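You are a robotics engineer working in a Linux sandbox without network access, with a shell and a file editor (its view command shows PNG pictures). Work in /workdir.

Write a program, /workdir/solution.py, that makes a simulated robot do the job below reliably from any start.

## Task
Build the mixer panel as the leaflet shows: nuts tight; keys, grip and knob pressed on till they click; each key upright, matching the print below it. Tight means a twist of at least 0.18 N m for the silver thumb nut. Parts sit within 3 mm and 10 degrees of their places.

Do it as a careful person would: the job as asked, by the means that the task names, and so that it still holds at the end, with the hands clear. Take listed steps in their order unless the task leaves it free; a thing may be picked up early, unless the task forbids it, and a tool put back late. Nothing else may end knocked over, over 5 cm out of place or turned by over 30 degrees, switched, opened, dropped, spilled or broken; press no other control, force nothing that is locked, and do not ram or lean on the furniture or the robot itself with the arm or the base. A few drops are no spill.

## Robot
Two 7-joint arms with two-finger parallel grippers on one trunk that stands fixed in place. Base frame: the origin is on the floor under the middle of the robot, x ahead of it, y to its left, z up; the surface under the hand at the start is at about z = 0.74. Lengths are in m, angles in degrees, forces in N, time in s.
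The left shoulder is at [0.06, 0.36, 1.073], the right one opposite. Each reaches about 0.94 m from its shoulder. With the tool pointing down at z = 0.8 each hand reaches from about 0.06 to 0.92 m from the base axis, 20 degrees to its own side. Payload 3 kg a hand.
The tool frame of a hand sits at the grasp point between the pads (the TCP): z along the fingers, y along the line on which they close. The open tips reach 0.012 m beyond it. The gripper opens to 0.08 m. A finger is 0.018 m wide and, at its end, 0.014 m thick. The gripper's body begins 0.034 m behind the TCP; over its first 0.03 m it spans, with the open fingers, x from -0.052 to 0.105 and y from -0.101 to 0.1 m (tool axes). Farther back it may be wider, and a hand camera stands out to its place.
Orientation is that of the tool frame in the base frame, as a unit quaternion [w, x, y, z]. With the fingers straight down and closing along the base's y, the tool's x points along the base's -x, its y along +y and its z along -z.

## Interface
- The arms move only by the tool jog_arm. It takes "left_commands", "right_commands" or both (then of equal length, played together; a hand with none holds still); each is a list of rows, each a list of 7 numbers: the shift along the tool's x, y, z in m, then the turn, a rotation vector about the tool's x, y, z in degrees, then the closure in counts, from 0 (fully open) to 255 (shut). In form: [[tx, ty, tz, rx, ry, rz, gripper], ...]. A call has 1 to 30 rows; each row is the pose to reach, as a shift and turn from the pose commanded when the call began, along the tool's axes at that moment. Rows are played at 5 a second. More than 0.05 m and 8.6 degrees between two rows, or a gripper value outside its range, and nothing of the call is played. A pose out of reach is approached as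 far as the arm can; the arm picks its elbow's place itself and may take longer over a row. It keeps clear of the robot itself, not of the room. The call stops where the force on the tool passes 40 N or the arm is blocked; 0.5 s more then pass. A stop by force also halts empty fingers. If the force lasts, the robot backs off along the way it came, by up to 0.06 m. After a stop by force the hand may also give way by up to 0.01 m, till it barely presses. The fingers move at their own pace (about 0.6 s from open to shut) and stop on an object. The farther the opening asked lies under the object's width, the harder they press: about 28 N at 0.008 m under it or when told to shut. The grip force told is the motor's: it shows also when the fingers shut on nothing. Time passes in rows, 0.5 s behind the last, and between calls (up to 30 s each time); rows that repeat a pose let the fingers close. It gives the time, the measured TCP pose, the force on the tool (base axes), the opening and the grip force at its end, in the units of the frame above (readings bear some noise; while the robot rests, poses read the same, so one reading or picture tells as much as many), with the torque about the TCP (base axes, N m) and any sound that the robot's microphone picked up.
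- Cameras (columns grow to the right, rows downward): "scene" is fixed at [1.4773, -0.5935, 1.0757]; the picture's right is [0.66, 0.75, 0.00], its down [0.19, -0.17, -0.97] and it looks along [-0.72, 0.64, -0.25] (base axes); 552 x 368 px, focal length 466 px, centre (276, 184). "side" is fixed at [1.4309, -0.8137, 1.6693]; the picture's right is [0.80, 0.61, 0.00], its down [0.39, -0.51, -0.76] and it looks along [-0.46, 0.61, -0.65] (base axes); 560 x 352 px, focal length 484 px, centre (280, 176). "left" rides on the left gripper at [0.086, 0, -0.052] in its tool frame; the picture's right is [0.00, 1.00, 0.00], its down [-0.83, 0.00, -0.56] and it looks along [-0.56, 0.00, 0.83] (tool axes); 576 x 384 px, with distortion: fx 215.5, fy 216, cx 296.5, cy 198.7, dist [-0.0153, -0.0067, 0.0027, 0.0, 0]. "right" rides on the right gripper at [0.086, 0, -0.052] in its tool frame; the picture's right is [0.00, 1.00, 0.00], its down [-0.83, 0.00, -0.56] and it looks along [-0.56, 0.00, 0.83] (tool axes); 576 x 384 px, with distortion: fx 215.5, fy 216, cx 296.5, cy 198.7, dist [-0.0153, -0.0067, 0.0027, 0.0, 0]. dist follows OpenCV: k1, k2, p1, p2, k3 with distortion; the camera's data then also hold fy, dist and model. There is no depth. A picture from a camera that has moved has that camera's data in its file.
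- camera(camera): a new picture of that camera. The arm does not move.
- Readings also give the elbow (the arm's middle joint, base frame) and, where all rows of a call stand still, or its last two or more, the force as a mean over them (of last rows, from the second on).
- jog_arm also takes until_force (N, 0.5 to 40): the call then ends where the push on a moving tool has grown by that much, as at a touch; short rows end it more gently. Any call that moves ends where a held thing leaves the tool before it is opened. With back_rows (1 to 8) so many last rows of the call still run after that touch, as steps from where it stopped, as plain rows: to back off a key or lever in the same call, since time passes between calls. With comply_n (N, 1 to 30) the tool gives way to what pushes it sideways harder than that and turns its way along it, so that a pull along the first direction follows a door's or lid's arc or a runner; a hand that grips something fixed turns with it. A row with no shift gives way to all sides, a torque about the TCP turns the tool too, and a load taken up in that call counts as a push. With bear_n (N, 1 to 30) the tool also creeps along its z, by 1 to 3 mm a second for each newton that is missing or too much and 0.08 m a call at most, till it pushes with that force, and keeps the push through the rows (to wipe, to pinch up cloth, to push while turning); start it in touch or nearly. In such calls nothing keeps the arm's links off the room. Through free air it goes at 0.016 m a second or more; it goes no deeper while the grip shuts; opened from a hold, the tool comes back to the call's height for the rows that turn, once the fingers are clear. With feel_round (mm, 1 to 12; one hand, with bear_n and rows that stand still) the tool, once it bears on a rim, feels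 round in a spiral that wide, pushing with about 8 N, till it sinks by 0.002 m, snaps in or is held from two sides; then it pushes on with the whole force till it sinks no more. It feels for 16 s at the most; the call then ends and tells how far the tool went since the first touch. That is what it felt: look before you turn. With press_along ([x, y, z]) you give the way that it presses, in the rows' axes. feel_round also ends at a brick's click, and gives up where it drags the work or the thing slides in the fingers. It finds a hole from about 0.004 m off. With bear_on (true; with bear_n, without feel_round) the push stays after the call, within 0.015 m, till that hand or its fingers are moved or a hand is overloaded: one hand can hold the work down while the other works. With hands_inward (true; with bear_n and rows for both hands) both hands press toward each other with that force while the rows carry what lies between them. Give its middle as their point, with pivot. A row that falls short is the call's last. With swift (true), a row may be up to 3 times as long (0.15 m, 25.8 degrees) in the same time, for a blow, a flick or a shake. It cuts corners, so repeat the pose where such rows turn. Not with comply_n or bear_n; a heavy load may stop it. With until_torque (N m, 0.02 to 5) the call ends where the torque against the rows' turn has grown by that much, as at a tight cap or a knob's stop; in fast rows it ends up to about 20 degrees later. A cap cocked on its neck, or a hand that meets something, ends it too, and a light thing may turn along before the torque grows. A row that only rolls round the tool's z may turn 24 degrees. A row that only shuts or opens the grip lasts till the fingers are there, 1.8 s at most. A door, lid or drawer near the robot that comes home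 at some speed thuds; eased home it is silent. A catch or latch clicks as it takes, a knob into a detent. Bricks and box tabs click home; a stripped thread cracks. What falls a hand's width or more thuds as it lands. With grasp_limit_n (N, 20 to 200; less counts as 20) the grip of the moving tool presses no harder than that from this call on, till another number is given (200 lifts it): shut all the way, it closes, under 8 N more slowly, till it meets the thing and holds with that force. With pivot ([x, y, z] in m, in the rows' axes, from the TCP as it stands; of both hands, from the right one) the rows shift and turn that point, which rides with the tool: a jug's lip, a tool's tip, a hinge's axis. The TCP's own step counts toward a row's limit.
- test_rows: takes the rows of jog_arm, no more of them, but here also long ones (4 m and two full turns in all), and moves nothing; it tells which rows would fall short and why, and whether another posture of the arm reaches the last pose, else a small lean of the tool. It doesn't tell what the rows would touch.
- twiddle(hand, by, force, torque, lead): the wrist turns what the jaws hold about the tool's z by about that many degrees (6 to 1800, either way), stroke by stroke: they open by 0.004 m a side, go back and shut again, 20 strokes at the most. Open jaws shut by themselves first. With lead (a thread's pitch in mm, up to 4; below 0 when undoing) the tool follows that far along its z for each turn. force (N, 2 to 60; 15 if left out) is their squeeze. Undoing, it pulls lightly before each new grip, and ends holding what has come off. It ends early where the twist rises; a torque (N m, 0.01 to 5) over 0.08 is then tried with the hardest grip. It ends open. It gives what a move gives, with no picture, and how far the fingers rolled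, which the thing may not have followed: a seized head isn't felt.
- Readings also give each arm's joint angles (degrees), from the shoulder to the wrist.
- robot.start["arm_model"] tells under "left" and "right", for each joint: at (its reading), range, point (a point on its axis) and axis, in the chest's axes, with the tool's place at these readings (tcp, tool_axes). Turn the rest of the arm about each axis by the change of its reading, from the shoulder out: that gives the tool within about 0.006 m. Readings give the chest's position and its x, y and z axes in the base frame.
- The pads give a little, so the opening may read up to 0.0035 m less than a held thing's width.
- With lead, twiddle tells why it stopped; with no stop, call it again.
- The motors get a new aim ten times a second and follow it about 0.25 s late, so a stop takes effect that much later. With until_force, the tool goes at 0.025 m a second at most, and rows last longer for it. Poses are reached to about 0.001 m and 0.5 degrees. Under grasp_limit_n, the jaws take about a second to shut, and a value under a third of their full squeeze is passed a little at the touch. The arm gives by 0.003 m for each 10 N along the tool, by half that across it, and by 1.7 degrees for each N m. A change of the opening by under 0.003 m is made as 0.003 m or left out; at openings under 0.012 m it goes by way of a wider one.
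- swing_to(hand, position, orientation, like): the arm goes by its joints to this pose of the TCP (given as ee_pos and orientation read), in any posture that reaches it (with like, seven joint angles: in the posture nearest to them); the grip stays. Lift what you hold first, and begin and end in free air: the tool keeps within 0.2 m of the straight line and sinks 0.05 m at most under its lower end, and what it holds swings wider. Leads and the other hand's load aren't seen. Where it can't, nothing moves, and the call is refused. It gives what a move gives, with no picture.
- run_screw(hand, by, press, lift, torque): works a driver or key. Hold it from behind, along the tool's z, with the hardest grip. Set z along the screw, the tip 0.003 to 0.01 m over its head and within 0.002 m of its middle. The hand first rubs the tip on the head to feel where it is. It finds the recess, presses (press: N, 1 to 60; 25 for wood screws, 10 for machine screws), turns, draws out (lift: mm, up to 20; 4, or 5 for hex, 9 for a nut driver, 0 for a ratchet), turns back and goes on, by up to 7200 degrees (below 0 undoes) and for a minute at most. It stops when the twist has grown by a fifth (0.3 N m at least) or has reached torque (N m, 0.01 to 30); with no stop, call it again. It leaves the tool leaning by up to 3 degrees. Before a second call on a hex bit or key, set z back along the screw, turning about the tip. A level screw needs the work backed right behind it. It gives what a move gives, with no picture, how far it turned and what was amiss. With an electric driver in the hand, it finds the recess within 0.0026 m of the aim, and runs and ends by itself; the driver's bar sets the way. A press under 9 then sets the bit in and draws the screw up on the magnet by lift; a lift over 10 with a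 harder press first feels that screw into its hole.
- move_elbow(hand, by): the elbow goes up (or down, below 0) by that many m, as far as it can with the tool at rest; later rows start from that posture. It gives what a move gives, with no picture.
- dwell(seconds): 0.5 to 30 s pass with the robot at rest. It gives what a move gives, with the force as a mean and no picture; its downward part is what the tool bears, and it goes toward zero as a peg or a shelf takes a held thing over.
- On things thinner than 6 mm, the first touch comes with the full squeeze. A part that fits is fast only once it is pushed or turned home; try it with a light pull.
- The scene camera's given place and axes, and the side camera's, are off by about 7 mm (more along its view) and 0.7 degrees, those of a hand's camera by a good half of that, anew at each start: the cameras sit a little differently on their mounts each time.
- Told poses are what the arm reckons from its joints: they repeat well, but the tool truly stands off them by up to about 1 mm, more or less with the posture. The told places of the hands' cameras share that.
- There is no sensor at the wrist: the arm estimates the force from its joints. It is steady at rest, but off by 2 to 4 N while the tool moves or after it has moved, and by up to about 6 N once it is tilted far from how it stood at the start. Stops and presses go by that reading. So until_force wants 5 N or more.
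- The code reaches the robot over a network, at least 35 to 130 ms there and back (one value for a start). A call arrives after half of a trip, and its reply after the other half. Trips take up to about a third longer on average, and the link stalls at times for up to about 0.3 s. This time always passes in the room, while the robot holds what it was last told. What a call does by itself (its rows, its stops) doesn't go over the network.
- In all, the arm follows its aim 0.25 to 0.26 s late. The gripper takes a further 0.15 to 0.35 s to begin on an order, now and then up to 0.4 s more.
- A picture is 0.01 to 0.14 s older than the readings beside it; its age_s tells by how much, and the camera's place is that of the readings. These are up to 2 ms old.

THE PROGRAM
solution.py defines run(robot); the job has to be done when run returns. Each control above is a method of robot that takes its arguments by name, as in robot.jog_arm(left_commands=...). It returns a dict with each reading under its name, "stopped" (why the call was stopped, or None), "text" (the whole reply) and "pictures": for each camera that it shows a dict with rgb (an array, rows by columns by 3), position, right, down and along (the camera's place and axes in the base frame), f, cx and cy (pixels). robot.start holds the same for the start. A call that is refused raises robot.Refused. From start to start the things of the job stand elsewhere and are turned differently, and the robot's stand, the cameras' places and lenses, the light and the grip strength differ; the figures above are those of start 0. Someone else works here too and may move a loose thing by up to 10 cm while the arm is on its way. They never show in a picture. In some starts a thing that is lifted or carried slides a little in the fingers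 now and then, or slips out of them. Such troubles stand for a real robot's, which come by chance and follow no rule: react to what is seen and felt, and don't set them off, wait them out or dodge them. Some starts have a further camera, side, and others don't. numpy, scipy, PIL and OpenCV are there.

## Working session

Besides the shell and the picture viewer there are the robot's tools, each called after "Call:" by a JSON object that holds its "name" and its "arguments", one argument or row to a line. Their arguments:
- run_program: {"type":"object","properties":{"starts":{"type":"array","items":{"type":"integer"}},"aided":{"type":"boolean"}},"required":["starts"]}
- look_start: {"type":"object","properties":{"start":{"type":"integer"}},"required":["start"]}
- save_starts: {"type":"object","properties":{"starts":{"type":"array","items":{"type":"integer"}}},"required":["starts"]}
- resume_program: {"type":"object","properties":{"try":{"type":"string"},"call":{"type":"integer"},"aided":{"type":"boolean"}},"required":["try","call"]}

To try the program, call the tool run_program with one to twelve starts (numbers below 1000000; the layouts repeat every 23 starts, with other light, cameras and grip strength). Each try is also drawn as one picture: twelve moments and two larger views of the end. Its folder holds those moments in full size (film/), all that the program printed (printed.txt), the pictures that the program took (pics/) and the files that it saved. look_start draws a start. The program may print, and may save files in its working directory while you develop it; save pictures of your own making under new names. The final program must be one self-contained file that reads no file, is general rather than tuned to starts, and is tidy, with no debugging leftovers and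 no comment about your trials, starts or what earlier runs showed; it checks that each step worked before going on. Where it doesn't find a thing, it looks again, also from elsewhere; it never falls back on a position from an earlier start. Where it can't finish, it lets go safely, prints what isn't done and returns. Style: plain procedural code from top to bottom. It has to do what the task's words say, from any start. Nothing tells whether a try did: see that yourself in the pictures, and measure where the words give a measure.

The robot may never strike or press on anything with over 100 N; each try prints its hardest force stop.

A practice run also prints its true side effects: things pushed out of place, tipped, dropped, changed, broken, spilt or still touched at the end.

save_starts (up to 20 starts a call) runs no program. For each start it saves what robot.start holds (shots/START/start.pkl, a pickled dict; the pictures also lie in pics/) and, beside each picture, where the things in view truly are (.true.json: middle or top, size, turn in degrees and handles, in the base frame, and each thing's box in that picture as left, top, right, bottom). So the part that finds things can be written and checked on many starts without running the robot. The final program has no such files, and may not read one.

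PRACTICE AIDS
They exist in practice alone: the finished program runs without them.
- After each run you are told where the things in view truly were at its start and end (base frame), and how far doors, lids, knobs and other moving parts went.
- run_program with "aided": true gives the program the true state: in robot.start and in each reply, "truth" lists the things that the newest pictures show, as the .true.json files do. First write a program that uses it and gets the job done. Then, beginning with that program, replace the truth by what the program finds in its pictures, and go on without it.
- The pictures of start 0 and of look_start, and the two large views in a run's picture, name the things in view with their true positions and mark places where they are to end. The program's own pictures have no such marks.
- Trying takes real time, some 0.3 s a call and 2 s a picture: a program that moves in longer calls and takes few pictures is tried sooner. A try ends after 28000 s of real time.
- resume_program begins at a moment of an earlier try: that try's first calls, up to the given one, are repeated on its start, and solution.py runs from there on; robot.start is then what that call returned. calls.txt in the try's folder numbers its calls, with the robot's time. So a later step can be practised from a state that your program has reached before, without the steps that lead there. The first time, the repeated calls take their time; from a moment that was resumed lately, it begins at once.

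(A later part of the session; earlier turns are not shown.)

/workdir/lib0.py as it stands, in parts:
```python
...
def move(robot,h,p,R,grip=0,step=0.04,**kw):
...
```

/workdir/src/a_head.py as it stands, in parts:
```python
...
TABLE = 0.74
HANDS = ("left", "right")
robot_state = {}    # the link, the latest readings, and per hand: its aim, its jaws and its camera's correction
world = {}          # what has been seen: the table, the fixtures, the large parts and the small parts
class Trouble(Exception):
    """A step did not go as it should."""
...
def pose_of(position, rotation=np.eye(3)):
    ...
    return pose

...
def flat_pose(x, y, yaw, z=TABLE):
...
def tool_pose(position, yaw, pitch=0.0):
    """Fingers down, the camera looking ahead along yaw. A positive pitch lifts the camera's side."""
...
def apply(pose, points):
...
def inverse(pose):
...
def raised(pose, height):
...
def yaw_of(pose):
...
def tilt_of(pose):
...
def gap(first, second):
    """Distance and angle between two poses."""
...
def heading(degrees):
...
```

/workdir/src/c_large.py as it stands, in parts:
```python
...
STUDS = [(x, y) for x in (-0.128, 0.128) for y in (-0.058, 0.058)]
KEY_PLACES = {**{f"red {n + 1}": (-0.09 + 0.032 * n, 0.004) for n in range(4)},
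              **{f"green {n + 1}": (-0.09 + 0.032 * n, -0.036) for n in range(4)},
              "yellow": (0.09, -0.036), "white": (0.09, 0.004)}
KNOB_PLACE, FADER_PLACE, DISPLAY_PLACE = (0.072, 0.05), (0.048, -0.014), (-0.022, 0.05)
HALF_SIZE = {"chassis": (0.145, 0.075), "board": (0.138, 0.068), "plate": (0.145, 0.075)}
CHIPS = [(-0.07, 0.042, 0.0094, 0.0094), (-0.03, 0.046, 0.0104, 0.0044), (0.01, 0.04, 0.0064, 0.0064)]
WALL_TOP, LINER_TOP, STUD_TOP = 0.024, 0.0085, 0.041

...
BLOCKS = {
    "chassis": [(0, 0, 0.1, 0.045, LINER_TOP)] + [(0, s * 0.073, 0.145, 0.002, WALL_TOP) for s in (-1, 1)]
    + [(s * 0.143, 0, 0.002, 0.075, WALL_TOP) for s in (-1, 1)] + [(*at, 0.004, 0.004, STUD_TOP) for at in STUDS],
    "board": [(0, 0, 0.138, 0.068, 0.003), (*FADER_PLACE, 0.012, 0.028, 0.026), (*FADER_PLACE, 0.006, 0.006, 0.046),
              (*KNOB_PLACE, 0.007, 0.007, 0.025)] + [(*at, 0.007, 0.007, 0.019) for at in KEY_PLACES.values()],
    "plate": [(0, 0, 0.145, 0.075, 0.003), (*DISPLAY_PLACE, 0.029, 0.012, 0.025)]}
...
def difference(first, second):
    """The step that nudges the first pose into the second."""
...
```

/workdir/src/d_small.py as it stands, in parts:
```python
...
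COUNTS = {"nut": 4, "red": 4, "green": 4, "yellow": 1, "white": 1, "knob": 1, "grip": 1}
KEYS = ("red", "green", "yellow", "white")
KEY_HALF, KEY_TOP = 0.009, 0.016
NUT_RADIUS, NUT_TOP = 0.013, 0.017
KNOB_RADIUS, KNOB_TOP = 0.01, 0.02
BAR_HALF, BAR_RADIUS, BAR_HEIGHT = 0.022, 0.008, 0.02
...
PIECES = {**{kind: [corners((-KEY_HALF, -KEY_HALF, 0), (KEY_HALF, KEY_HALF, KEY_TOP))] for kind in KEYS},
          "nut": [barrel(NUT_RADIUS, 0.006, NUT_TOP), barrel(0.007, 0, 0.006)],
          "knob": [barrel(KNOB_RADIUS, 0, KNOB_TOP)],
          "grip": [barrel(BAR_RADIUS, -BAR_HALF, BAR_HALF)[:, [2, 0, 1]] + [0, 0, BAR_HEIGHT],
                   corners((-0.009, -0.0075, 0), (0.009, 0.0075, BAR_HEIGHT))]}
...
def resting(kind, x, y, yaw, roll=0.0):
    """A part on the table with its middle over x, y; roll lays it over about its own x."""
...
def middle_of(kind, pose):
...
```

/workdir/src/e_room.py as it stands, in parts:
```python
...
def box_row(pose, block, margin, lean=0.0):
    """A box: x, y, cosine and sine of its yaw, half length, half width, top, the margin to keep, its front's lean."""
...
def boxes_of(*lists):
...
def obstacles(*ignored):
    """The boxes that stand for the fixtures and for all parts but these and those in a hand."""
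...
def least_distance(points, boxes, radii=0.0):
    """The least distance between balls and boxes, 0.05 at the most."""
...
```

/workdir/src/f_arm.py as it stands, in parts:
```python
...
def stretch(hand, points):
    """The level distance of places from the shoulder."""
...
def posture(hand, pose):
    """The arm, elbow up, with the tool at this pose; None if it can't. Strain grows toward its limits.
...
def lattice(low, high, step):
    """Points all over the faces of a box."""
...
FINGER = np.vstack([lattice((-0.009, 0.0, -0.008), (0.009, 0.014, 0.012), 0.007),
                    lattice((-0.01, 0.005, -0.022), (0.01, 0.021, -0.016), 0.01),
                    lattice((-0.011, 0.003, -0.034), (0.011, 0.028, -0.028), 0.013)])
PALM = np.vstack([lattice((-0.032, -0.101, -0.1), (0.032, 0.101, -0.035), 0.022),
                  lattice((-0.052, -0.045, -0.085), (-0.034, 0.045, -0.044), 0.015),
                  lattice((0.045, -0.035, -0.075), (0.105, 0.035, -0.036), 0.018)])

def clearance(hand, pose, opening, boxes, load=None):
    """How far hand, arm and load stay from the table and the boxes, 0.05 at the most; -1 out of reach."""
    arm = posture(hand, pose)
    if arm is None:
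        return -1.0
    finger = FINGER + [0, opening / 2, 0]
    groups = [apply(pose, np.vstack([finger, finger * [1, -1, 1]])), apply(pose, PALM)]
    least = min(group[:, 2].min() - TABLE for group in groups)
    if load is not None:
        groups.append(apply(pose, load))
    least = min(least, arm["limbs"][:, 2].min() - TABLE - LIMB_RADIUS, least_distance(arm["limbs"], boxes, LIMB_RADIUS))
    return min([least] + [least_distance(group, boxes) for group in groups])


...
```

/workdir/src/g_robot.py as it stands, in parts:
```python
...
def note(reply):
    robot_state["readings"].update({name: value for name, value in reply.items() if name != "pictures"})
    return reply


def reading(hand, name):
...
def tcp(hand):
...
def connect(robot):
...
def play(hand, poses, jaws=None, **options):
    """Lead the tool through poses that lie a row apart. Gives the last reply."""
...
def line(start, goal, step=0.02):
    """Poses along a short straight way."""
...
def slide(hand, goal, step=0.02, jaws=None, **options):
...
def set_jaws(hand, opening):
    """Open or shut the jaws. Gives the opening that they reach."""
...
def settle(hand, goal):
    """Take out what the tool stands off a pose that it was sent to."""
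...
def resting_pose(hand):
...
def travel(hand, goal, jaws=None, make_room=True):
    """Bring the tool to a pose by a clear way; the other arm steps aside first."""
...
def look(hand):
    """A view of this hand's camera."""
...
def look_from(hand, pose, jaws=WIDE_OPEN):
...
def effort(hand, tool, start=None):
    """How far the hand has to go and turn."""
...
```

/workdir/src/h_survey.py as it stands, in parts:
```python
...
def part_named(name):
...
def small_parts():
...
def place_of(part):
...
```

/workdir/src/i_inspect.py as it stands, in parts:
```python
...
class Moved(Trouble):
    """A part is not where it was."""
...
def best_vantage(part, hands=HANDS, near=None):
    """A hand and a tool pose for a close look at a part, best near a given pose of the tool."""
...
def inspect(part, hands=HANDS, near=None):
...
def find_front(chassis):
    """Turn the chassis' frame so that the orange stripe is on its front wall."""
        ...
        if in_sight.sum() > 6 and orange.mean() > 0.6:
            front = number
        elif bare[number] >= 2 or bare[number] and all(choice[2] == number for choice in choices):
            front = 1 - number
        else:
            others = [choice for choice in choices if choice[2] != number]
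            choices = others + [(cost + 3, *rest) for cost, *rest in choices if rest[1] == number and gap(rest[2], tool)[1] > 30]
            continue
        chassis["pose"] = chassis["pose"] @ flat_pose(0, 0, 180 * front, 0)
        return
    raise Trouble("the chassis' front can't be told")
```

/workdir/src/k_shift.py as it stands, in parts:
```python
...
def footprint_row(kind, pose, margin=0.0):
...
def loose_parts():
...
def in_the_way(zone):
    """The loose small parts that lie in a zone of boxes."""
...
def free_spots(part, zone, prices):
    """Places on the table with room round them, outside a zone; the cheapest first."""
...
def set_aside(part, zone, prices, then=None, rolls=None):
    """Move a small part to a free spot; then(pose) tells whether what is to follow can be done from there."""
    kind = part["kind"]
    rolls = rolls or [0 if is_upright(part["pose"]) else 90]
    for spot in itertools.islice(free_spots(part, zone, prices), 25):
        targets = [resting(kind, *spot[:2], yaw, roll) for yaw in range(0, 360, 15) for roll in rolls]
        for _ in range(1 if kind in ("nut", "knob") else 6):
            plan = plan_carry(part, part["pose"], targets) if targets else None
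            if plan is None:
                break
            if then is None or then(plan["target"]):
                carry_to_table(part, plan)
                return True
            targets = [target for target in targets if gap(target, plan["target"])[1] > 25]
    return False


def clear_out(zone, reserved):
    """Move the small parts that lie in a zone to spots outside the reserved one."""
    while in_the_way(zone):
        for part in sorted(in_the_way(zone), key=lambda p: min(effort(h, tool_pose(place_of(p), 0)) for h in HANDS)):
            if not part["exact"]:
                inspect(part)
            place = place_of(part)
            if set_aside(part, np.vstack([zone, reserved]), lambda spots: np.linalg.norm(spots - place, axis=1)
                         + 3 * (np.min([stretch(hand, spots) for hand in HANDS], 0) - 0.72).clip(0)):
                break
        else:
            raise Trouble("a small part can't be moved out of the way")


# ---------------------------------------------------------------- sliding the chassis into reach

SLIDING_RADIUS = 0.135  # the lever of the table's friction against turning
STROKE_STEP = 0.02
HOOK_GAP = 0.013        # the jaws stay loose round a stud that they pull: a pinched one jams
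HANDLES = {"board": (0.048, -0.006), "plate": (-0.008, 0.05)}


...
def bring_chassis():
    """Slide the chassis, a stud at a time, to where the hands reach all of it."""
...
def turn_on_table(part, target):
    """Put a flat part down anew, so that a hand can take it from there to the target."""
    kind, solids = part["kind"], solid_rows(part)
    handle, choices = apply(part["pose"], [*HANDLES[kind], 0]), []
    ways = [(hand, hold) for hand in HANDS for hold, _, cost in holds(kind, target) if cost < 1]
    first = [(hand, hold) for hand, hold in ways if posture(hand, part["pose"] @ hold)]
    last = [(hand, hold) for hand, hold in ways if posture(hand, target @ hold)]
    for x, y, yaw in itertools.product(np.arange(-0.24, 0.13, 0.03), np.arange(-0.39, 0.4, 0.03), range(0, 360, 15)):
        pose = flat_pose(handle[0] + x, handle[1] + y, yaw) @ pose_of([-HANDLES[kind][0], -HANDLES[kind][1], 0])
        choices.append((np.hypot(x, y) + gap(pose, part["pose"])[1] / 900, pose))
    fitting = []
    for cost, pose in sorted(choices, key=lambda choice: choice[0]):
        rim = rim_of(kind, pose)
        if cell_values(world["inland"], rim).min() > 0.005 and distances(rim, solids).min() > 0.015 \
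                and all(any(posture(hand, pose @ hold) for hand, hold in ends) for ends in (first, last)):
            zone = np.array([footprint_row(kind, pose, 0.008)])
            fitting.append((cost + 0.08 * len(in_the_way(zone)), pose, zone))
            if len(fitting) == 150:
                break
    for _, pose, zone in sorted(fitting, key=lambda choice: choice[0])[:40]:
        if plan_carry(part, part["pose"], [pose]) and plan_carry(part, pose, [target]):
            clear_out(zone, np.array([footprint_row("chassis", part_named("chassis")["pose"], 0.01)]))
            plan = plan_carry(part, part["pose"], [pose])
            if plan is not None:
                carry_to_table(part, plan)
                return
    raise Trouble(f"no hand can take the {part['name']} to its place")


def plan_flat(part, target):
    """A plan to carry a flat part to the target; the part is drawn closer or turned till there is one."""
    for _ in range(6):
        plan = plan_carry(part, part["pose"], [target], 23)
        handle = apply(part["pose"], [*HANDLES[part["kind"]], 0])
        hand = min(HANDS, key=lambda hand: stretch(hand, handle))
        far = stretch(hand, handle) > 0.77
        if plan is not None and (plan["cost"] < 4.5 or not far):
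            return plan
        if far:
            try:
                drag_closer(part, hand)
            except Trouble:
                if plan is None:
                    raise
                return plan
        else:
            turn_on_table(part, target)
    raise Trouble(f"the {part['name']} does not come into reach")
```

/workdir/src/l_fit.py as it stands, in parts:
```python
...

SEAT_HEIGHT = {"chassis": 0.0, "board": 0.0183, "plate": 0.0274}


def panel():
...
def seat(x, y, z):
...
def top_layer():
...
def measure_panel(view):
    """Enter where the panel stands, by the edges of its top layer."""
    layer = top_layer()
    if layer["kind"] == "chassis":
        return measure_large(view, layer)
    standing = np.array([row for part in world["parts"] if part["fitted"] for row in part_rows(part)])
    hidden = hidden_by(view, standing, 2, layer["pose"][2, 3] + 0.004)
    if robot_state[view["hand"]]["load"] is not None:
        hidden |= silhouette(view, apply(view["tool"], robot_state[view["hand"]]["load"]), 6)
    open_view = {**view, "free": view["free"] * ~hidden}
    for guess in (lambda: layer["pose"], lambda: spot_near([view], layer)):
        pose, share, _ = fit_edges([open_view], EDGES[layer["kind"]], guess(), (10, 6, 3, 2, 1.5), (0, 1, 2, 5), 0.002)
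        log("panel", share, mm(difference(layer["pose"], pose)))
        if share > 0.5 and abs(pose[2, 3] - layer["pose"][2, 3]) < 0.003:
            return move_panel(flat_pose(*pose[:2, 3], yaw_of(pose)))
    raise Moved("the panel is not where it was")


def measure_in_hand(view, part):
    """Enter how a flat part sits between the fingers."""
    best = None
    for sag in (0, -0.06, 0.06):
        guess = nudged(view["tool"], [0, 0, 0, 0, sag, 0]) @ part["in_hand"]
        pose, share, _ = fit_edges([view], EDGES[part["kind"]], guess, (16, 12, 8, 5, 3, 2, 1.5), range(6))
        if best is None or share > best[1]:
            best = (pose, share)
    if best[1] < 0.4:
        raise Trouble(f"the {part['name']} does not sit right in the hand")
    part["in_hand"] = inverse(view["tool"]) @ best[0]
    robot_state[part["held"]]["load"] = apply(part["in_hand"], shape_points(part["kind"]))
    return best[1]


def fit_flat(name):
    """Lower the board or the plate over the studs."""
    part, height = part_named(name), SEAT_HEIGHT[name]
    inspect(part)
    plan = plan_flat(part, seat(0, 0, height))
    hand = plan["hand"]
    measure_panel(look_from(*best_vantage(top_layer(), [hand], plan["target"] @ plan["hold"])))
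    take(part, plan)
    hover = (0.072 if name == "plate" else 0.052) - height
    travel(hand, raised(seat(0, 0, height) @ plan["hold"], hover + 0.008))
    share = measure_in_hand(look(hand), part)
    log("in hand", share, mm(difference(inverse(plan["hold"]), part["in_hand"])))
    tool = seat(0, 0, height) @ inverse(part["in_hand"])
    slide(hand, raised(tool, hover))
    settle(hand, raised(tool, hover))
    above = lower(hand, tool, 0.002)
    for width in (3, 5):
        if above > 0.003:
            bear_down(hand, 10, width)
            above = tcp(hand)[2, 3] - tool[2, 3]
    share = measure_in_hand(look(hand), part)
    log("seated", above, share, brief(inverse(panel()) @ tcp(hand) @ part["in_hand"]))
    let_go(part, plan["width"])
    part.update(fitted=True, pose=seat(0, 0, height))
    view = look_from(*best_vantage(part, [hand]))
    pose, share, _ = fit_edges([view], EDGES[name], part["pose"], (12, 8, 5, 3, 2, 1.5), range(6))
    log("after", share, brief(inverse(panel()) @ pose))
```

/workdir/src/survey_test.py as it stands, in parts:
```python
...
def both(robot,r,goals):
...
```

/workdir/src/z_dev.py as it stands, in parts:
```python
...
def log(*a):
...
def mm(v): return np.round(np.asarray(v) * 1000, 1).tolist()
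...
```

View /workdir/v/fix.png

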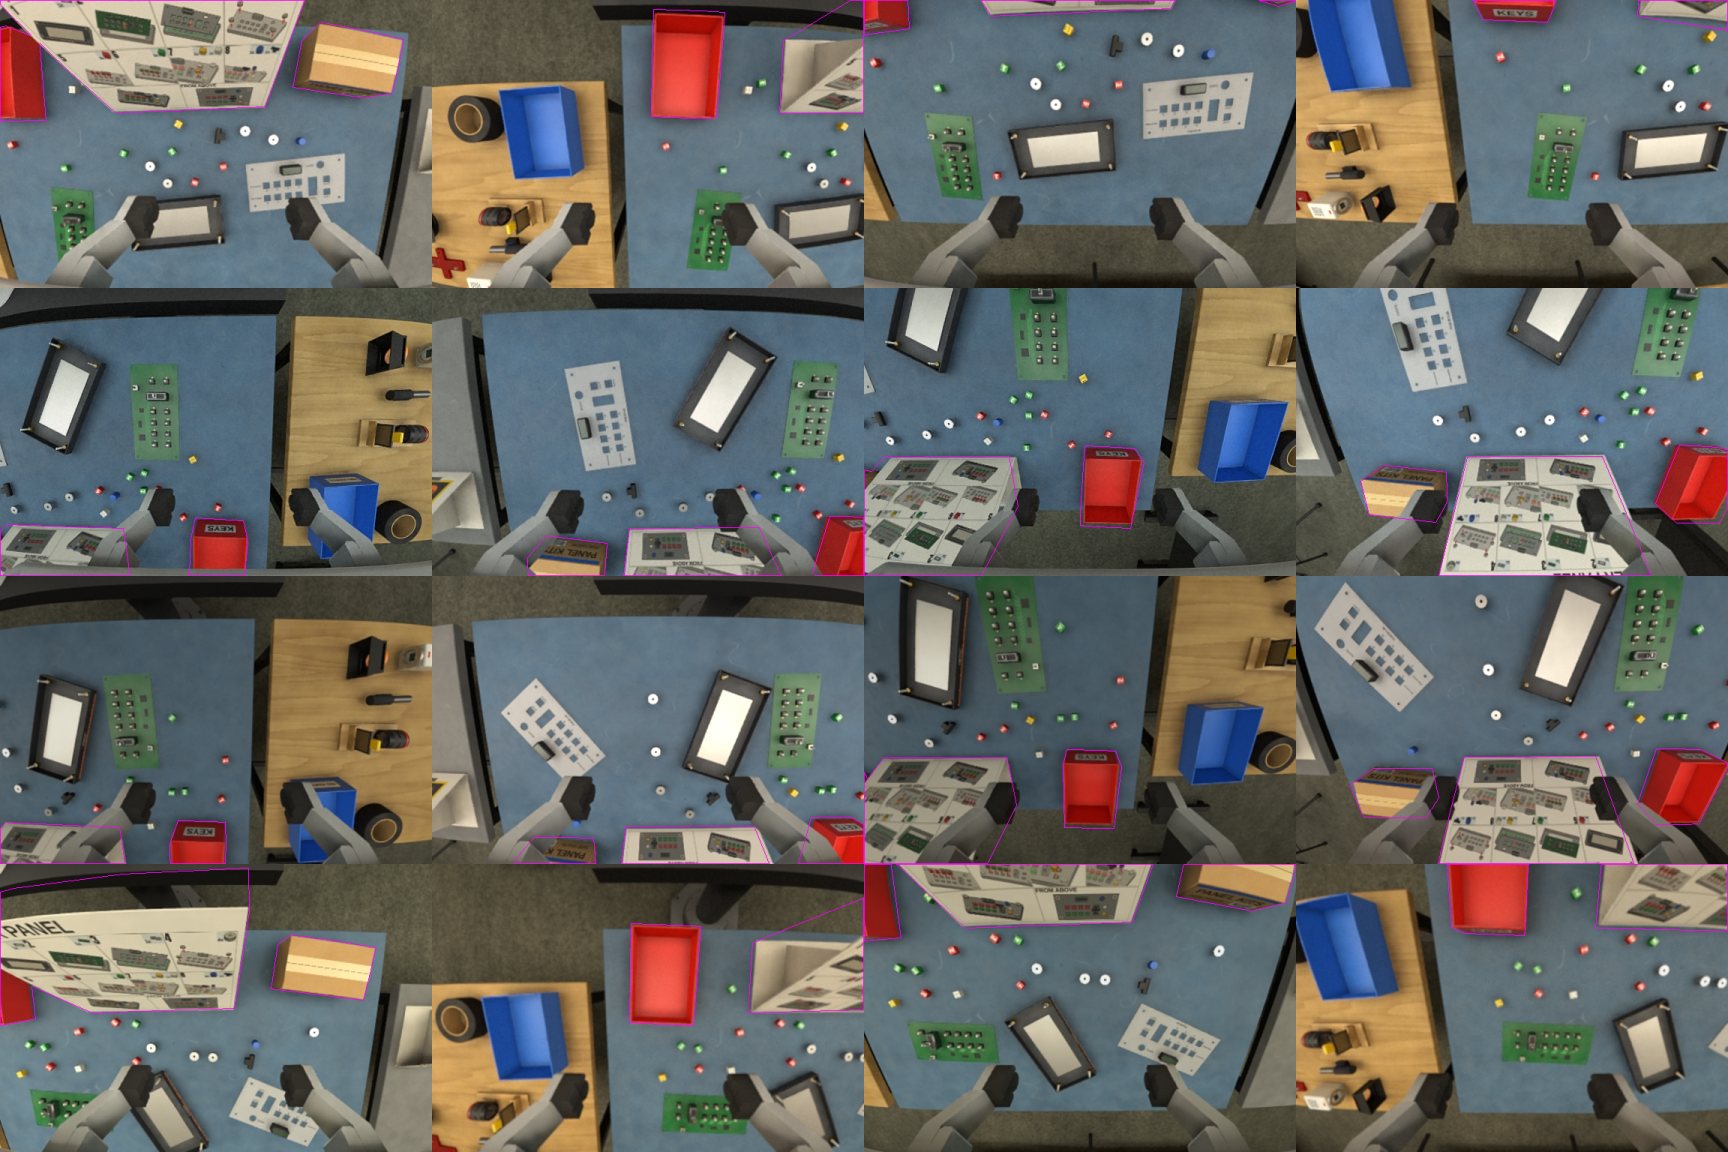

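```bash
cd /workdir && cat > src/j_carry.py <<'E'


# ---------------------------------------------------------------- planning to carry a part

PITCHES = (0, -11, 11, -20, 22, 34, 45)
JAW_PLAY = {"source": 0.011, "target": 0.006}    # how much wider than a part the jaws open to take it and to let it go


def is_upright(pose):
    return pose[2, 2] > 0.9


def holds(kind, pose):
    """The ways to hold a part: the tool's pose in the part's frame, the width between the pads, and a cost."""
    def hold(point, yaw, pitch, depth=0.006):
        return tool_pose(point, yaw, pitch) @ pose_of([0, 0, -depth])
    if kind == "grip" and not is_upright(pose):
        return [(hold([0, 0, BAR_HEIGHT], yaw, pitch, 0.009), 2 * BAR_HALF, abs(pitch - 90) / 30)
                for yaw in (90, -90) for pitch in (67, 79, 90, 101, 112, 124, 135, -67, -79, -90)]
    if kind == "board":
        sides = [((*HANDLES[kind], 0.013), yaw, 0.024, 0) for yaw in (90, -90)]
    elif kind == "plate":
        sides = [((*HANDLES[kind], 0.013), yaw, 0.024, 0) for yaw in (0, 180)]
    elif kind == "grip":
        sides = [((0, 0, BAR_HEIGHT - 0.002), yaw, 2 * BAR_HALF if yaw % 180 else 2 * BAR_RADIUS, 0.5 * (yaw % 180 == 0))
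                 for yaw in (0, 90, 180, 270)]
    elif kind in KEYS:
        sides = [((0, 0, 0.012), yaw, 2 * KEY_HALF * np.abs(heading(yaw)).sum(), 3 * (yaw % 90 > 0)) for yaw in range(0, 360, 15)]
    else:
        sides = [((0, 0, 0.013), 0, 2 * (NUT_RADIUS if kind == "nut" else KNOB_RADIUS), 0)]
    return [(hold(point, yaw, pitch), width, cost + abs(pitch) / 15) for point, yaw, width, cost in sides for pitch in PITCHES]


def ways_to_hold(kind, pose, fitting=False):
    """Each hold with each hand. For fitting, the fingers point about down and lie flat on a key."""
    own = boxes_of(box_row(np.eye(4), block, 0.001) for block in BLOCKS.get(kind, []))
    return [{"hand": hand, "hold": hold, "width": width, "cost": cost} for hold, width, cost in holds(kind, pose)
            if not (fitting and (tilt_of(hold) > 23 or cost >= 3))
            and least_distance(apply(hold, np.vstack([fingers_at(width + JAW_PLAY["source"]), PALM])), own) > 0
            for hand in HANDS]


def twins(kind, pose, step=15):
    """The poses of a part that can't be told from this one."""
    return [pose @ flat_pose(0, 0, yaw, 0) for yaw in range(0, 360, {"nut": step, "knob": step, "grip": 180}.get(kind, 360))]


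def easiest(hand, poses, hold, opening, boxes):
    """Of these poses of a part, the one at which the hand holds it best, and the cost; None if it can't."""
    arms = [(posture(hand, pose @ hold), pose) for pose in poses]
    costs = [(arm["strain"] + abs(arm["roll"]) / 200, pose) for arm, pose in arms if arm]
    for cost, pose in sorted(costs, key=lambda entry: entry[0]):
        room = clearance(hand, pose @ hold, opening, boxes)
        if room > 0.0005 and all(clearance(hand, raised(pose @ hold, up), opening, boxes) > 0.0005 for up in (0.02, 0.05)):
            return pose, cost + 0.002 / min(room, 0.006)
    return None


def workable(part, ways, end, poses, keep=None):
    """The ways that work with one of these poses as their end, "source" or "target"; the easiest first."""
    boxes, found = obstacles(part), []
    for way in sorted(ways, key=lambda way: way["cost"]):
        if keep and len(found) >= keep and way["cost"] > found[keep - 1]["cost"]:
            break
        best = easiest(way["hand"], poses, way["hold"], way["width"] + JAW_PLAY[end], boxes)
        if best:
            found = sorted(found + [{**way, end: best[0], "cost": way["cost"] + best[1]}], key=lambda way: way["cost"])
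    return found


def best_way(part, ways, end, poses):
    return next(iter(workable(part, ways, end, poses, 1)), None)


def plan_carry(part, pose, targets, fitting=False):
    """The best way to take a part from a pose to one of the targets; None if no hand can do both."""
    taking = workable(part, ways_to_hold(part["kind"], pose, fitting), "source", twins(part["kind"], pose))
    return best_way(part, taking, "target", targets)


# ---------------------------------------------------------------- taking and putting down

def shape_points(kind):
    """Points all over a part's underside and flanks."""
    if kind in COUNTS:
        return np.vstack([piece[::max(1, len(piece) // 16)] for piece in PIECES[kind]])
    half = np.array(HALF_SIZE[kind])
    return lattice((*-half, 0), (*half, 0.002), 0.016)


def take(part, plan):
    """Look at the part once more, grip it as planned and lift it a little."""
    hand, hold, width, kind = plan["hand"], plan["hold"], plan["width"], part["kind"]
    inspect(part, [hand], plan["source"] @ hold)
    source = min(twins(kind, part["pose"], 2), key=lambda pose: gap(pose, plan["source"])[1])
    tool, others = source @ hold, obstacles(part)
    if gap(source, plan["source"])[0] > 0.02 or gap(source, plan["source"])[1] > 20 \
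            or clearance(hand, tool, width + JAW_PLAY["source"], others) < -0.001:
        raise Trouble(f"the {part['name']} lies otherwise than planned")
    roomy = clearance(hand, tool, width + 0.02, others) > 0.002 and kind != "board"
    opening = width + (0.02 if roomy else JAW_PLAY["source"])
    travel(hand, raised(tool, 0.03), opening)
    if slide(hand, tool, 0.005, until_force=14)["stopped"]:
        raise Moved(f"something is in the way at the {part['name']}")
    settle(hand, tool)
    narrowest = 2 * KEY_HALF if kind in KEYS else width
    if not narrowest - 0.005 < set_jaws(hand, narrowest - 0.012) < width + 0.003:
        set_jaws(hand, opening)
        raise Moved(f"the {part['name']} is not between the fingers")
    part.update(held=hand, pose=source, in_hand=inverse(tcp(hand)) @ source, width=width)
    robot_state[hand]["load"] = apply(part["in_hand"], shape_points(kind))
    slide(hand, raised(tool, 0.03), 0.01)
    check_held(part)


def is_held(part):
    hand = part["held"]
    return reading(hand, "opening") > robot_state[hand]["jaws"] + 0.004


def check_held(part):
    if not is_held(part):
        raise Moved(f"the {part['name']} has left the fingers")


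def let_go(part, wider=0.0):
    """Open the jaws and draw the hand up and away."""
    hand = part["held"]
    part.update(held=None, pose=tcp(hand) @ part["in_hand"])
    robot_state[hand]["load"] = None
    set_jaws(hand, part["width"] + JAW_PLAY["target"] + wider)
    slide(hand, raised(robot_state[hand]["aim"], 0.035), 0.012)


def lower(hand, goal, beyond=0.002, force=8):
    """Go straight down to a pose, slowly at the end, till a touch. Gives how far above that pose the tool stands."""
    start, slow = robot_state[hand]["aim"], raised(goal, 0.005)
    poses = (line(start, slow, 0.005) if start[2, 3] > slow[2, 3] else []) + line(slow, raised(goal, -beyond), 0.002)
    play(hand, poses + poses[-1:], until_force=force)
    return float(tcp(hand)[2, 3] - goal[2, 3])


def bear_down(hand, force, width=None):
    """Bear straight down for a while; with a width in mm, feel round for the hole first. Tells whether it clicked."""
    start = robot_state[hand]["aim"]
    feeling = {} if width is None else {"feel_round": width}
    return clicked(play(hand, [start] * 8, bear_n=force, press_along=[float(value) for value in -start[2, :3]], **feeling))


def clicked(reply):
    return any(sound in str(reply.get("heard")) for sound in ("snap", "click"))


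def put_down(part, target):
    """Bring a held part to a pose on the table and let it go."""
    hand, tool = part["held"], target @ inverse(part["in_hand"])
    travel(hand, raised(tool, 0.025))
    lower(hand, tool, 0.0005)
    check_held(part)
    let_go(part, 0.004)
    if is_upright(target):
        part["pose"] = flat_pose(*part["pose"][:2, 3], yaw_of(part["pose"]))


def carry_to_table(part, plan):
    take(part, plan)
    put_down(part, plan["target"])
E
python3 - <<'E'
def sub(path, old, new, count=1):
    s=open(path).read(); assert old in s, (path, old[:60]); open(path,'w').write(s.replace(old,new) if count==0 else s.replace(old,new,count))
sub('src/j_carry.py','own = boxes_of(box_row(np.eye(4), block, 0.001) for block in BLOCKS.get(kind, []))','own = boxes_of([box_row(np.eye(4), block, 0.001) for block in BLOCKS.get(kind, [])])')
sub('src/f_arm.py','''def clearance(''','''def fingers_at(opening):
    finger = FINGER + [0, opening / 2, 0]
    return np.vstack([finger, finger * [1, -1, 1]])


def clearance(''')
sub('src/f_arm.py','''    finger = FINGER + [0, opening / 2, 0]
    groups = [apply(pose, np.vstack([finger, finger * [1, -1, 1]])), apply(pose, PALM)]''','''    groups = [apply(pose, fingers_at(opening)), apply(pose, PALM)]''')
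sub('src/k_shift.py','HANDLES = {"board": (0.048, -0.006), "plate": (-0.008, 0.05)}\n','')
sub('src/c_large.py','WALL_TOP, LINER_TOP','HANDLES = {"board": (0.048, -0.006), "plate": (-0.008, 0.05)}    # on the fader\'s body and on the display\nWALL_TOP, LINER_TOP')
sub('src/k_shift.py','''    for spot in itertools.islice(free_spots(part, zone, prices), 25):
        targets = [resting(kind, *spot[:2], yaw, roll) for yaw in range(0, 360, 15) for roll in rolls]
        for _ in range(1 if kind in ("nut", "knob") else 6):
            plan = plan_carry(part, part["pose"], targets) if targets else None
''','''    taking = workable(part, ways_to_hold(kind, part["pose"]), "source", twins(kind, part["pose"]), 16)
    for spot in itertools.islice(free_spots(part, zone, prices), 25 if taking else 0):
        targets = [resting(kind, *spot[:2], yaw, roll) for yaw in range(0, 360, 15) for roll in rolls]
        for _ in range(1 if kind in ("nut", "knob") else 8):
            plan = best_way(part, taking, "target", targets)
''')
sub('src/k_shift.py','plan_carry(part, part["pose"], [target], 23)','plan_carry(part, part["pose"], [target], True)')
sub('src/k_shift.py','plan_carry(part, pose, [target]):','plan_carry(part, pose, [target], True):')
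sub('src/l_fit.py','''        log("panel", share, mm(difference(layer["pose"], pose)))\n''','')
s=open('src/l_fit.py').read()
s=s[:s.index('def fit_flat')].replace('''    return best[1]\n''','')+'''def fit_flat(name):
    """Lower the board or the plate over the studs."""
    part, height = part_named(name), SEAT_HEIGHT[name]
    if not part["exact"]:
        inspect(part)
    plan = plan_flat(part, seat(0, 0, height))
    hand, hover = plan["hand"], HOVER_HEIGHT[name] - height
    measure_panel(look_from(*best_vantage(top_layer(), [hand], plan["target"] @ plan["hold"])))
    if gap(seat(0, 0, height), plan["target"])[0] > 0.01:
        raise Moved("the panel is not where it was")
    take(part, plan)
    travel(hand, raised(seat(0, 0, height) @ plan["hold"], hover + 0.008))
    measure_in_hand(look(hand), part)
    tool = seat(0, 0, height) @ inverse(part["in_hand"])
    slide(hand, raised(tool, hover))
    settle(hand, raised(tool, hover))
    lower(hand, tool, 0.002)
    for width in (3, 5):
        if tcp(hand)[2, 3] - tool[2, 3] > 0.003 and is_held(part):
            bear_down(hand, 10, width)
    check_held(part)
    if tcp(hand)[2, 3] - tool[2, 3] > 0.003:
        raise Moved(f"the {name} does not go down over the studs")
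    let_go(part)
    part.update(fitted=True, pose=seat(0, 0, height))
    try:
        measure_panel(look_from(*best_vantage(part, [hand])))
    except Moved:
        part.update(fitted=False, exact=False)
        raise
'''
s=s.replace('''"plate": 0.0274}\n''','''"plate": 0.0274}\nHOVER_HEIGHT = {"board": 0.052, "plate": 0.072}\n''')
open('src/l_fit.py','w').write(s)
E
cat > src/m_small.py <<'E'


# ---------------------------------------------------------------- fitting the small parts

# Above the table: the top of the peg that a part goes on, and the part's underside when it is home.
PEG_TOP = {**dict.fromkeys(KEYS, 0.0375), "nut": STUD_TOP, "knob": 0.0425, "grip": 0.0645}
HOME = {**dict.fromkeys(KEYS, 0.028), "nut": 0.029, "knob": 0.028, "grip": 0.051}
PLACES = {"knob": KNOB_PLACE, "grip": FADER_PLACE, **KEY_PLACES}
NUT_TORQUE, THREAD_PITCH = 0.25, 1.0


def next_part(kind):
    """The loose part of this kind that lies nearest to the panel, seen from close by."""
    while True:
        found = [part for part in loose_parts() if part["kind"] == kind] \
            or [part for part in loose_parts() if kind == "white" and part["kind"] == "nut" and not part["exact"]]
        if not found:
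            raise Moved(f"no {kind} part is in sight")
        part = min(found, key=lambda part: np.linalg.norm(place_of(part) - panel()[:3, 3]))
        if part["exact"]:
            return part
        inspect(part)


def stand_up(part, zone, prices, then):
    """Put a part that lies on its side on its foot, or else lay it where that can be done."""
    def can_be_stood_up(pose):
        place = middle_of(part["kind"], pose)
        return plan_carry(part, pose, [resting(part["kind"], *place[:2], yaw, roll) for yaw in range(0, 360, 30) for roll in leans])
    leans = (10, -10)
    return set_aside(part, zone, prices, then, leans) or set_aside(part, zone, prices, None, leans) \
        or set_aside(part, zone, prices, can_be_stood_up)


def plan_small(part, target):
    """A plan to carry a small part to its place; it is stood up, turned or passed over first where it has to be."""
    kind, zone = part["kind"], boxes_of([footprint_row("chassis", panel(), 0.012)])
    for _ in range(5):
        putting = workable(part, ways_to_hold(kind, target, True), "target", twins(kind, target))
        if not putting:
            nearby = boxes_of([box_row(target, (0, 0, 0.07, 0.07, 0), 0)])
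            if not in_the_way(nearby):
                break
            clear_out(nearby, zone)
            continue
        upright = is_upright(part["pose"])
        plan = best_way(part, putting, "source", twins(kind, part["pose"])) if upright else None
        if plan is not None and plan["cost"] < putting[0]["cost"] + 4:
            return plan
        first = min(HANDS, key=lambda hand: stretch(hand, place_of(part)))

        def prices(spots):
            return 0.2 * np.linalg.norm(spots - place_of(part), axis=1) \
                + sum(3 * (stretch(hand, spots) - 0.72).clip(0) for hand in (first, putting[0]["hand"] if upright else first))

        def then(pose):
            after = best_way(part, putting, "source", twins(kind, flat_pose(*pose[:2, 3], yaw_of(pose))))
            return after is not None and (plan is None or after["cost"] < plan["cost"] - 1)
        if upright and set_aside(part, zone, prices, then):
            continue
        if plan is not None:
            return plan
        if not (set_aside(part, zone, prices) if upright else stand_up(part, zone, prices, then)) and not make_room_round(part, zone):
            break
    raise Trouble(f"no hand can bring the {part['name']} to its place")


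def bring_over(part, place):
    """Take a small part and hold it right over its peg. Gives the tool's pose for when the part is home."""
    kind = part["kind"]
    plan = plan_small(part, seat(*place, HOME[kind]))
    hand, relative, hover = plan["hand"], inverse(panel()) @ plan["target"], PEG_TOP[kind] - HOME[kind] + 0.006
    if kind == "nut":
        measure_panel(look_from(*best_vantage(top_layer(), [hand], plan["target"] @ plan["hold"])))
    take(part, plan)
    travel(hand, raised(panel() @ relative @ plan["hold"], hover))
    if kind != "nut":
        measure_panel(look(hand))
    tool = panel() @ relative @ inverse(part["in_hand"])
    if gap(tcp(hand), raised(tool, hover))[0] > 0.005:
        travel(hand, raised(tool, hover))
    slide(hand, raised(tool, hover))
    settle(hand, raised(tool, hover))
    check_held(part)
    return tool


def press_on(kind):
    """Put a key, the knob or the grip on its peg and press it till it clicks."""
    part = next_part(kind)
    tool = bring_over(part, PLACES[part["name"]])
    hand = part["held"]
    above = lower(hand, tool, 0.004)
    check_held(part)
    home = clicked(robot_state["reply"]) or bear_down(hand, 28, 3 if above > 0.005 else None)
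    if not home:
        raise Trouble(f"the {part['name']} does not click")
    let_go(part)
    part.update(fitted=True, pose=tool @ part["in_hand"])


def nut_on(stud):
    return next((part for part in small_parts() if part["fitted"] and part["kind"] == "nut"
                 and np.linalg.norm(apply(inverse(panel()), place_of(part))[:2] - stud) < 0.01), None)


def put_nut_on(stud):
    """Slip a nut over a stud, down to the thread."""
    nut = next_part("nut")
    tool = bring_over(nut, stud)
    hand = nut["held"]
    if lower(hand, tool, 0.0) > 0.0095 and is_held(nut):
        bear_down(hand, 8, 3)
    check_held(nut)
    above = tcp(hand)[2, 3] - tool[2, 3]
    if above > 0.0095:
        raise Trouble("the nut does not go over its stud")
    let_go(nut)
    nut.update(fitted=True, pose=seat(*stud, HOME["nut"] + above))


def screw_on(stud):
    """Put a nut on a stud and turn it tight."""
    if nut_on(stud) is None:
        put_nut_on(stud)
    nut, opening = nut_on(stud), 2 * NUT_RADIUS + 0.012
    boxes, choices = obstacles(nut), []
    for hand, yaw in itertools.product(HANDS, range(0, 360, 20)):
        tools = [tool_pose(apply(nut["pose"], [0, 0, 0.019]), yaw + swing) for swing in range(-100, 101, 25)]
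        if posture(hand, tools[4]):
            room = min(clearance(hand, raised(tool, -0.006), opening, boxes) for tool in tools if posture(hand, raised(tool, -0.006)))
            choices.append((posture(hand, tools[4])["strain"] + effort(hand, tools[4]) / 3 - 1000 * min(room, 0.002), hand, tools[4]))
    if not choices:
        raise Trouble("no hand can turn the nut")
    _, hand, tool = min(choices, key=lambda choice: choice[0])
    travel(hand, raised(tool, 0.025), opening)
    if slide(hand, tool, 0.005, until_force=14)["stopped"]:
        raise Moved("something is in the way at the nut")
    settle(hand, tool)
    for by in (1800, 720, 720, 720):
        reply = note(robot_state["robot"].twiddle(hand=hand, by=by, force=15, torque=NUT_TORQUE, lead=THREAD_PITCH))
        if reply["stopped"]:
            break
    nut["pose"] = raised(nut["pose"], tcp(hand)[2, 3] - tool[2, 3])
    robot_state[hand]["aim"] = tcp(hand)
    slide(hand, raised(tcp(hand), 0.04), 0.012, opening)
    if "torque" not in str(reply["stopped"]):
        nut.update(fitted="nothing" not in str(reply["stopped"]), exact=False)
        raise Moved("the nut does not come tight")
E
cat > src/n_run.py <<'E'


# ---------------------------------------------------------------- getting over trouble

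def free_hand(hand):
    """Put back what the hand still holds, and lift it clear."""
    arm = robot_state[hand]
    arm["aim"] = tcp(hand)
    part = next((part for part in world.get("parts", []) if part.get("held") == hand), None)
    if part is not None and is_held(part):
        if arm["aim"][2, 3] < TABLE + 0.09:
            slide(hand, raised(arm["aim"], 0.03), 0.005)
        try:
            put_down(part, part["pose"])
        except Trouble:
            if is_held(part):
                raise
    if part is not None:
        part.update(held=None, exact=False)
        arm["load"] = None
    if arm["aim"][2, 3] < TABLE + 0.07:
        slide(hand, raised(arm["aim"], 0.04), 0.01)


def attempt(step, *arguments):
    """Do a step; after trouble, free the hands, look where things are and try again."""
    for failures in range(1, 7):
        try:
            if world.pop("outdated", False):
                search()
            return step(*arguments)
        except Trouble as trouble:
            print(f"{trouble}; trying again" if failures < 6 else trouble)
            world["outdated"] = isinstance(trouble, Moved) or failures > 1
            for hand in HANDS:
                free_hand(hand)
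    raise Trouble("giving up")


# ---------------------------------------------------------------- the job

def place_chassis():
    chassis = part_named("chassis")
    inspect(chassis)
    if not world.get("front known"):
        find_front(chassis)
    bring_chassis()


def run(robot):
    steps = [("calibrating the cameras", survey), ("placing the chassis", place_chassis)]
    steps += [(f"fitting the {name}", fit_flat, name) for name in ("board", "plate")]
    steps += [(f"tightening nut {number}", screw_on, stud) for number, stud in enumerate(STUDS, 1)]
    steps += [(f"pressing on a {kind} part", press_on, kind) for kind in COUNTS if kind != "nut" for _ in range(COUNTS[kind])]
    connect(robot)
    try:
        while steps:
            attempt(*steps[0][1:])
            steps.pop(0)
    except (Trouble, robot.Refused) as trouble:
        print(f"{trouble}. Not done: {', '.join(step[0] for step in steps)}.")
    for hand in HANDS:
        try:
            free_hand(hand)
            travel(hand, resting_pose(hand), make_room=False)
        except (Trouble, robot.Refused) as trouble:
            print(trouble)
E
python3 - <<'E'
def sub(path, old, new, count=1):
    s=open(path).read(); assert old in s, (path, old[:60]); open(path,'w').write(s.replace(old,new) if count==0 else s.replace(old,new,count))
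sub('src/g_robot.py','''if name != "pictures"})
''','''if name != "pictures"})
    robot_state["reply"] = reply
''')
sub('src/i_inspect.py','''flat_pose(0, 0, 180 * front, 0)
''','''flat_pose(0, 0, 180 * front, 0)
        world["front known"] = True
''')
sub('src/k_shift.py','''

# ---------------------------------------------------------------- sliding the chassis''','''

def make_room_round(part, zone):
    """Move a neighbour away from a small part that no hand can take. Tells whether there was one to move."""
    place = place_of(part)
    around = boxes_of(zone, [box_row(flat_pose(*place[:2], 0), (0, 0, 0.04, 0.04, 0.02), 0)])
    for other in sorted(loose_parts(), key=lambda other: np.linalg.norm(place_of(other) - place))[1:]:
        if np.linalg.norm(place_of(other) - place) < 0.06:
            if not other["exact"]:
                inspect(other)
            if set_aside(other, around, prices_near(place)):
                return True
    return False


# ---------------------------------------------------------------- sliding the chassis''')
sub('src/k_shift.py','''            place = place_of(part)
            if set_aside(part, np.vstack([zone, reserved]), lambda spots: np.linalg.norm(spots - place, axis=1)
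                         + 3 * (np.min([stretch(hand, spots) for hand in HANDS], 0) - 0.72).clip(0)):
''','''            if set_aside(part, np.vstack([zone, reserved]), prices_near(place_of(part))):
''')
sub('src/k_shift.py','''def clear_out(''','''def prices_near(place):
    return lambda spots: np.linalg.norm(spots - place, axis=1) \\
        + 3 * (np.min([stretch(hand, spots) for hand in HANDS], 0) - 0.72).clip(0)


def clear_out(''')
sub('src/k_shift.py','''        else:
            raise Trouble("a small part can't be moved out of the way")''','''        else:
            if not make_room_round(in_the_way(zone)[0], np.vstack([zone, reserved])):
                raise Trouble("a small part can't be moved out of the way")''')
E
grep -E "twiddle|^       " runs/015_start14/log.txt | grep -A1 twiddle | cut -c1-420 | head -12
```

```text
[108 205s] twiddle right 0 _run_code/<module>/run {'by': 360, 'force': 15, 'torque': 0.25, 'lead': 1.0} [685.6, -122.9, 791.3] F [1.6, 1.9, 0.1] o 0.0375 0.0  {'fingers rolled': 360.0, 'strokes': 4}
       fingers rolled: 360.0 | strokes: 4
[110 236s] twiddle right 0 _run_code/<module>/run {'by': 720, 'force': 15, 'torque': 0.25, 'lead': 1.0} [685.8, -122.8, 789.7] F [-0.2, 2.0, -1.1] o 0.0372 0.0  {'fingers rolled': 720.0, 'strokes': 6}
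       fingers rolled: 720.0 | strokes: 6
[112 289s] twiddle right 0 _run_code/<module>/run {'by': 1800, 'force': 15, 'torque': 0.25, 'lead': 1.0} [686.2, -122.5, 786.7] F [0.5, 3.4, 0.7] o 0.0364 0.1  {'fingers rolled': 1020.0, 'strokes': 7}
       fingers rolled: 1020.0 | strokes: 7
[114 355s] twiddle right 0 _run_code/<module>/run {'by': 1800, 'force': 15, 'torque': 0.25, 'lead': 1.0} [686.4, -122.7, 786.7] F [0.8, 2.2, 1.7] o 0.0372 0.1 STOP the twist at the wrist rose to the torque asked for {'fingers rolled': 64.0, 'strokes': 4}
       fingers rolled: 64.0 | strokes: 4 | stopped: the twist at the wrist rose to the torque asked for
```

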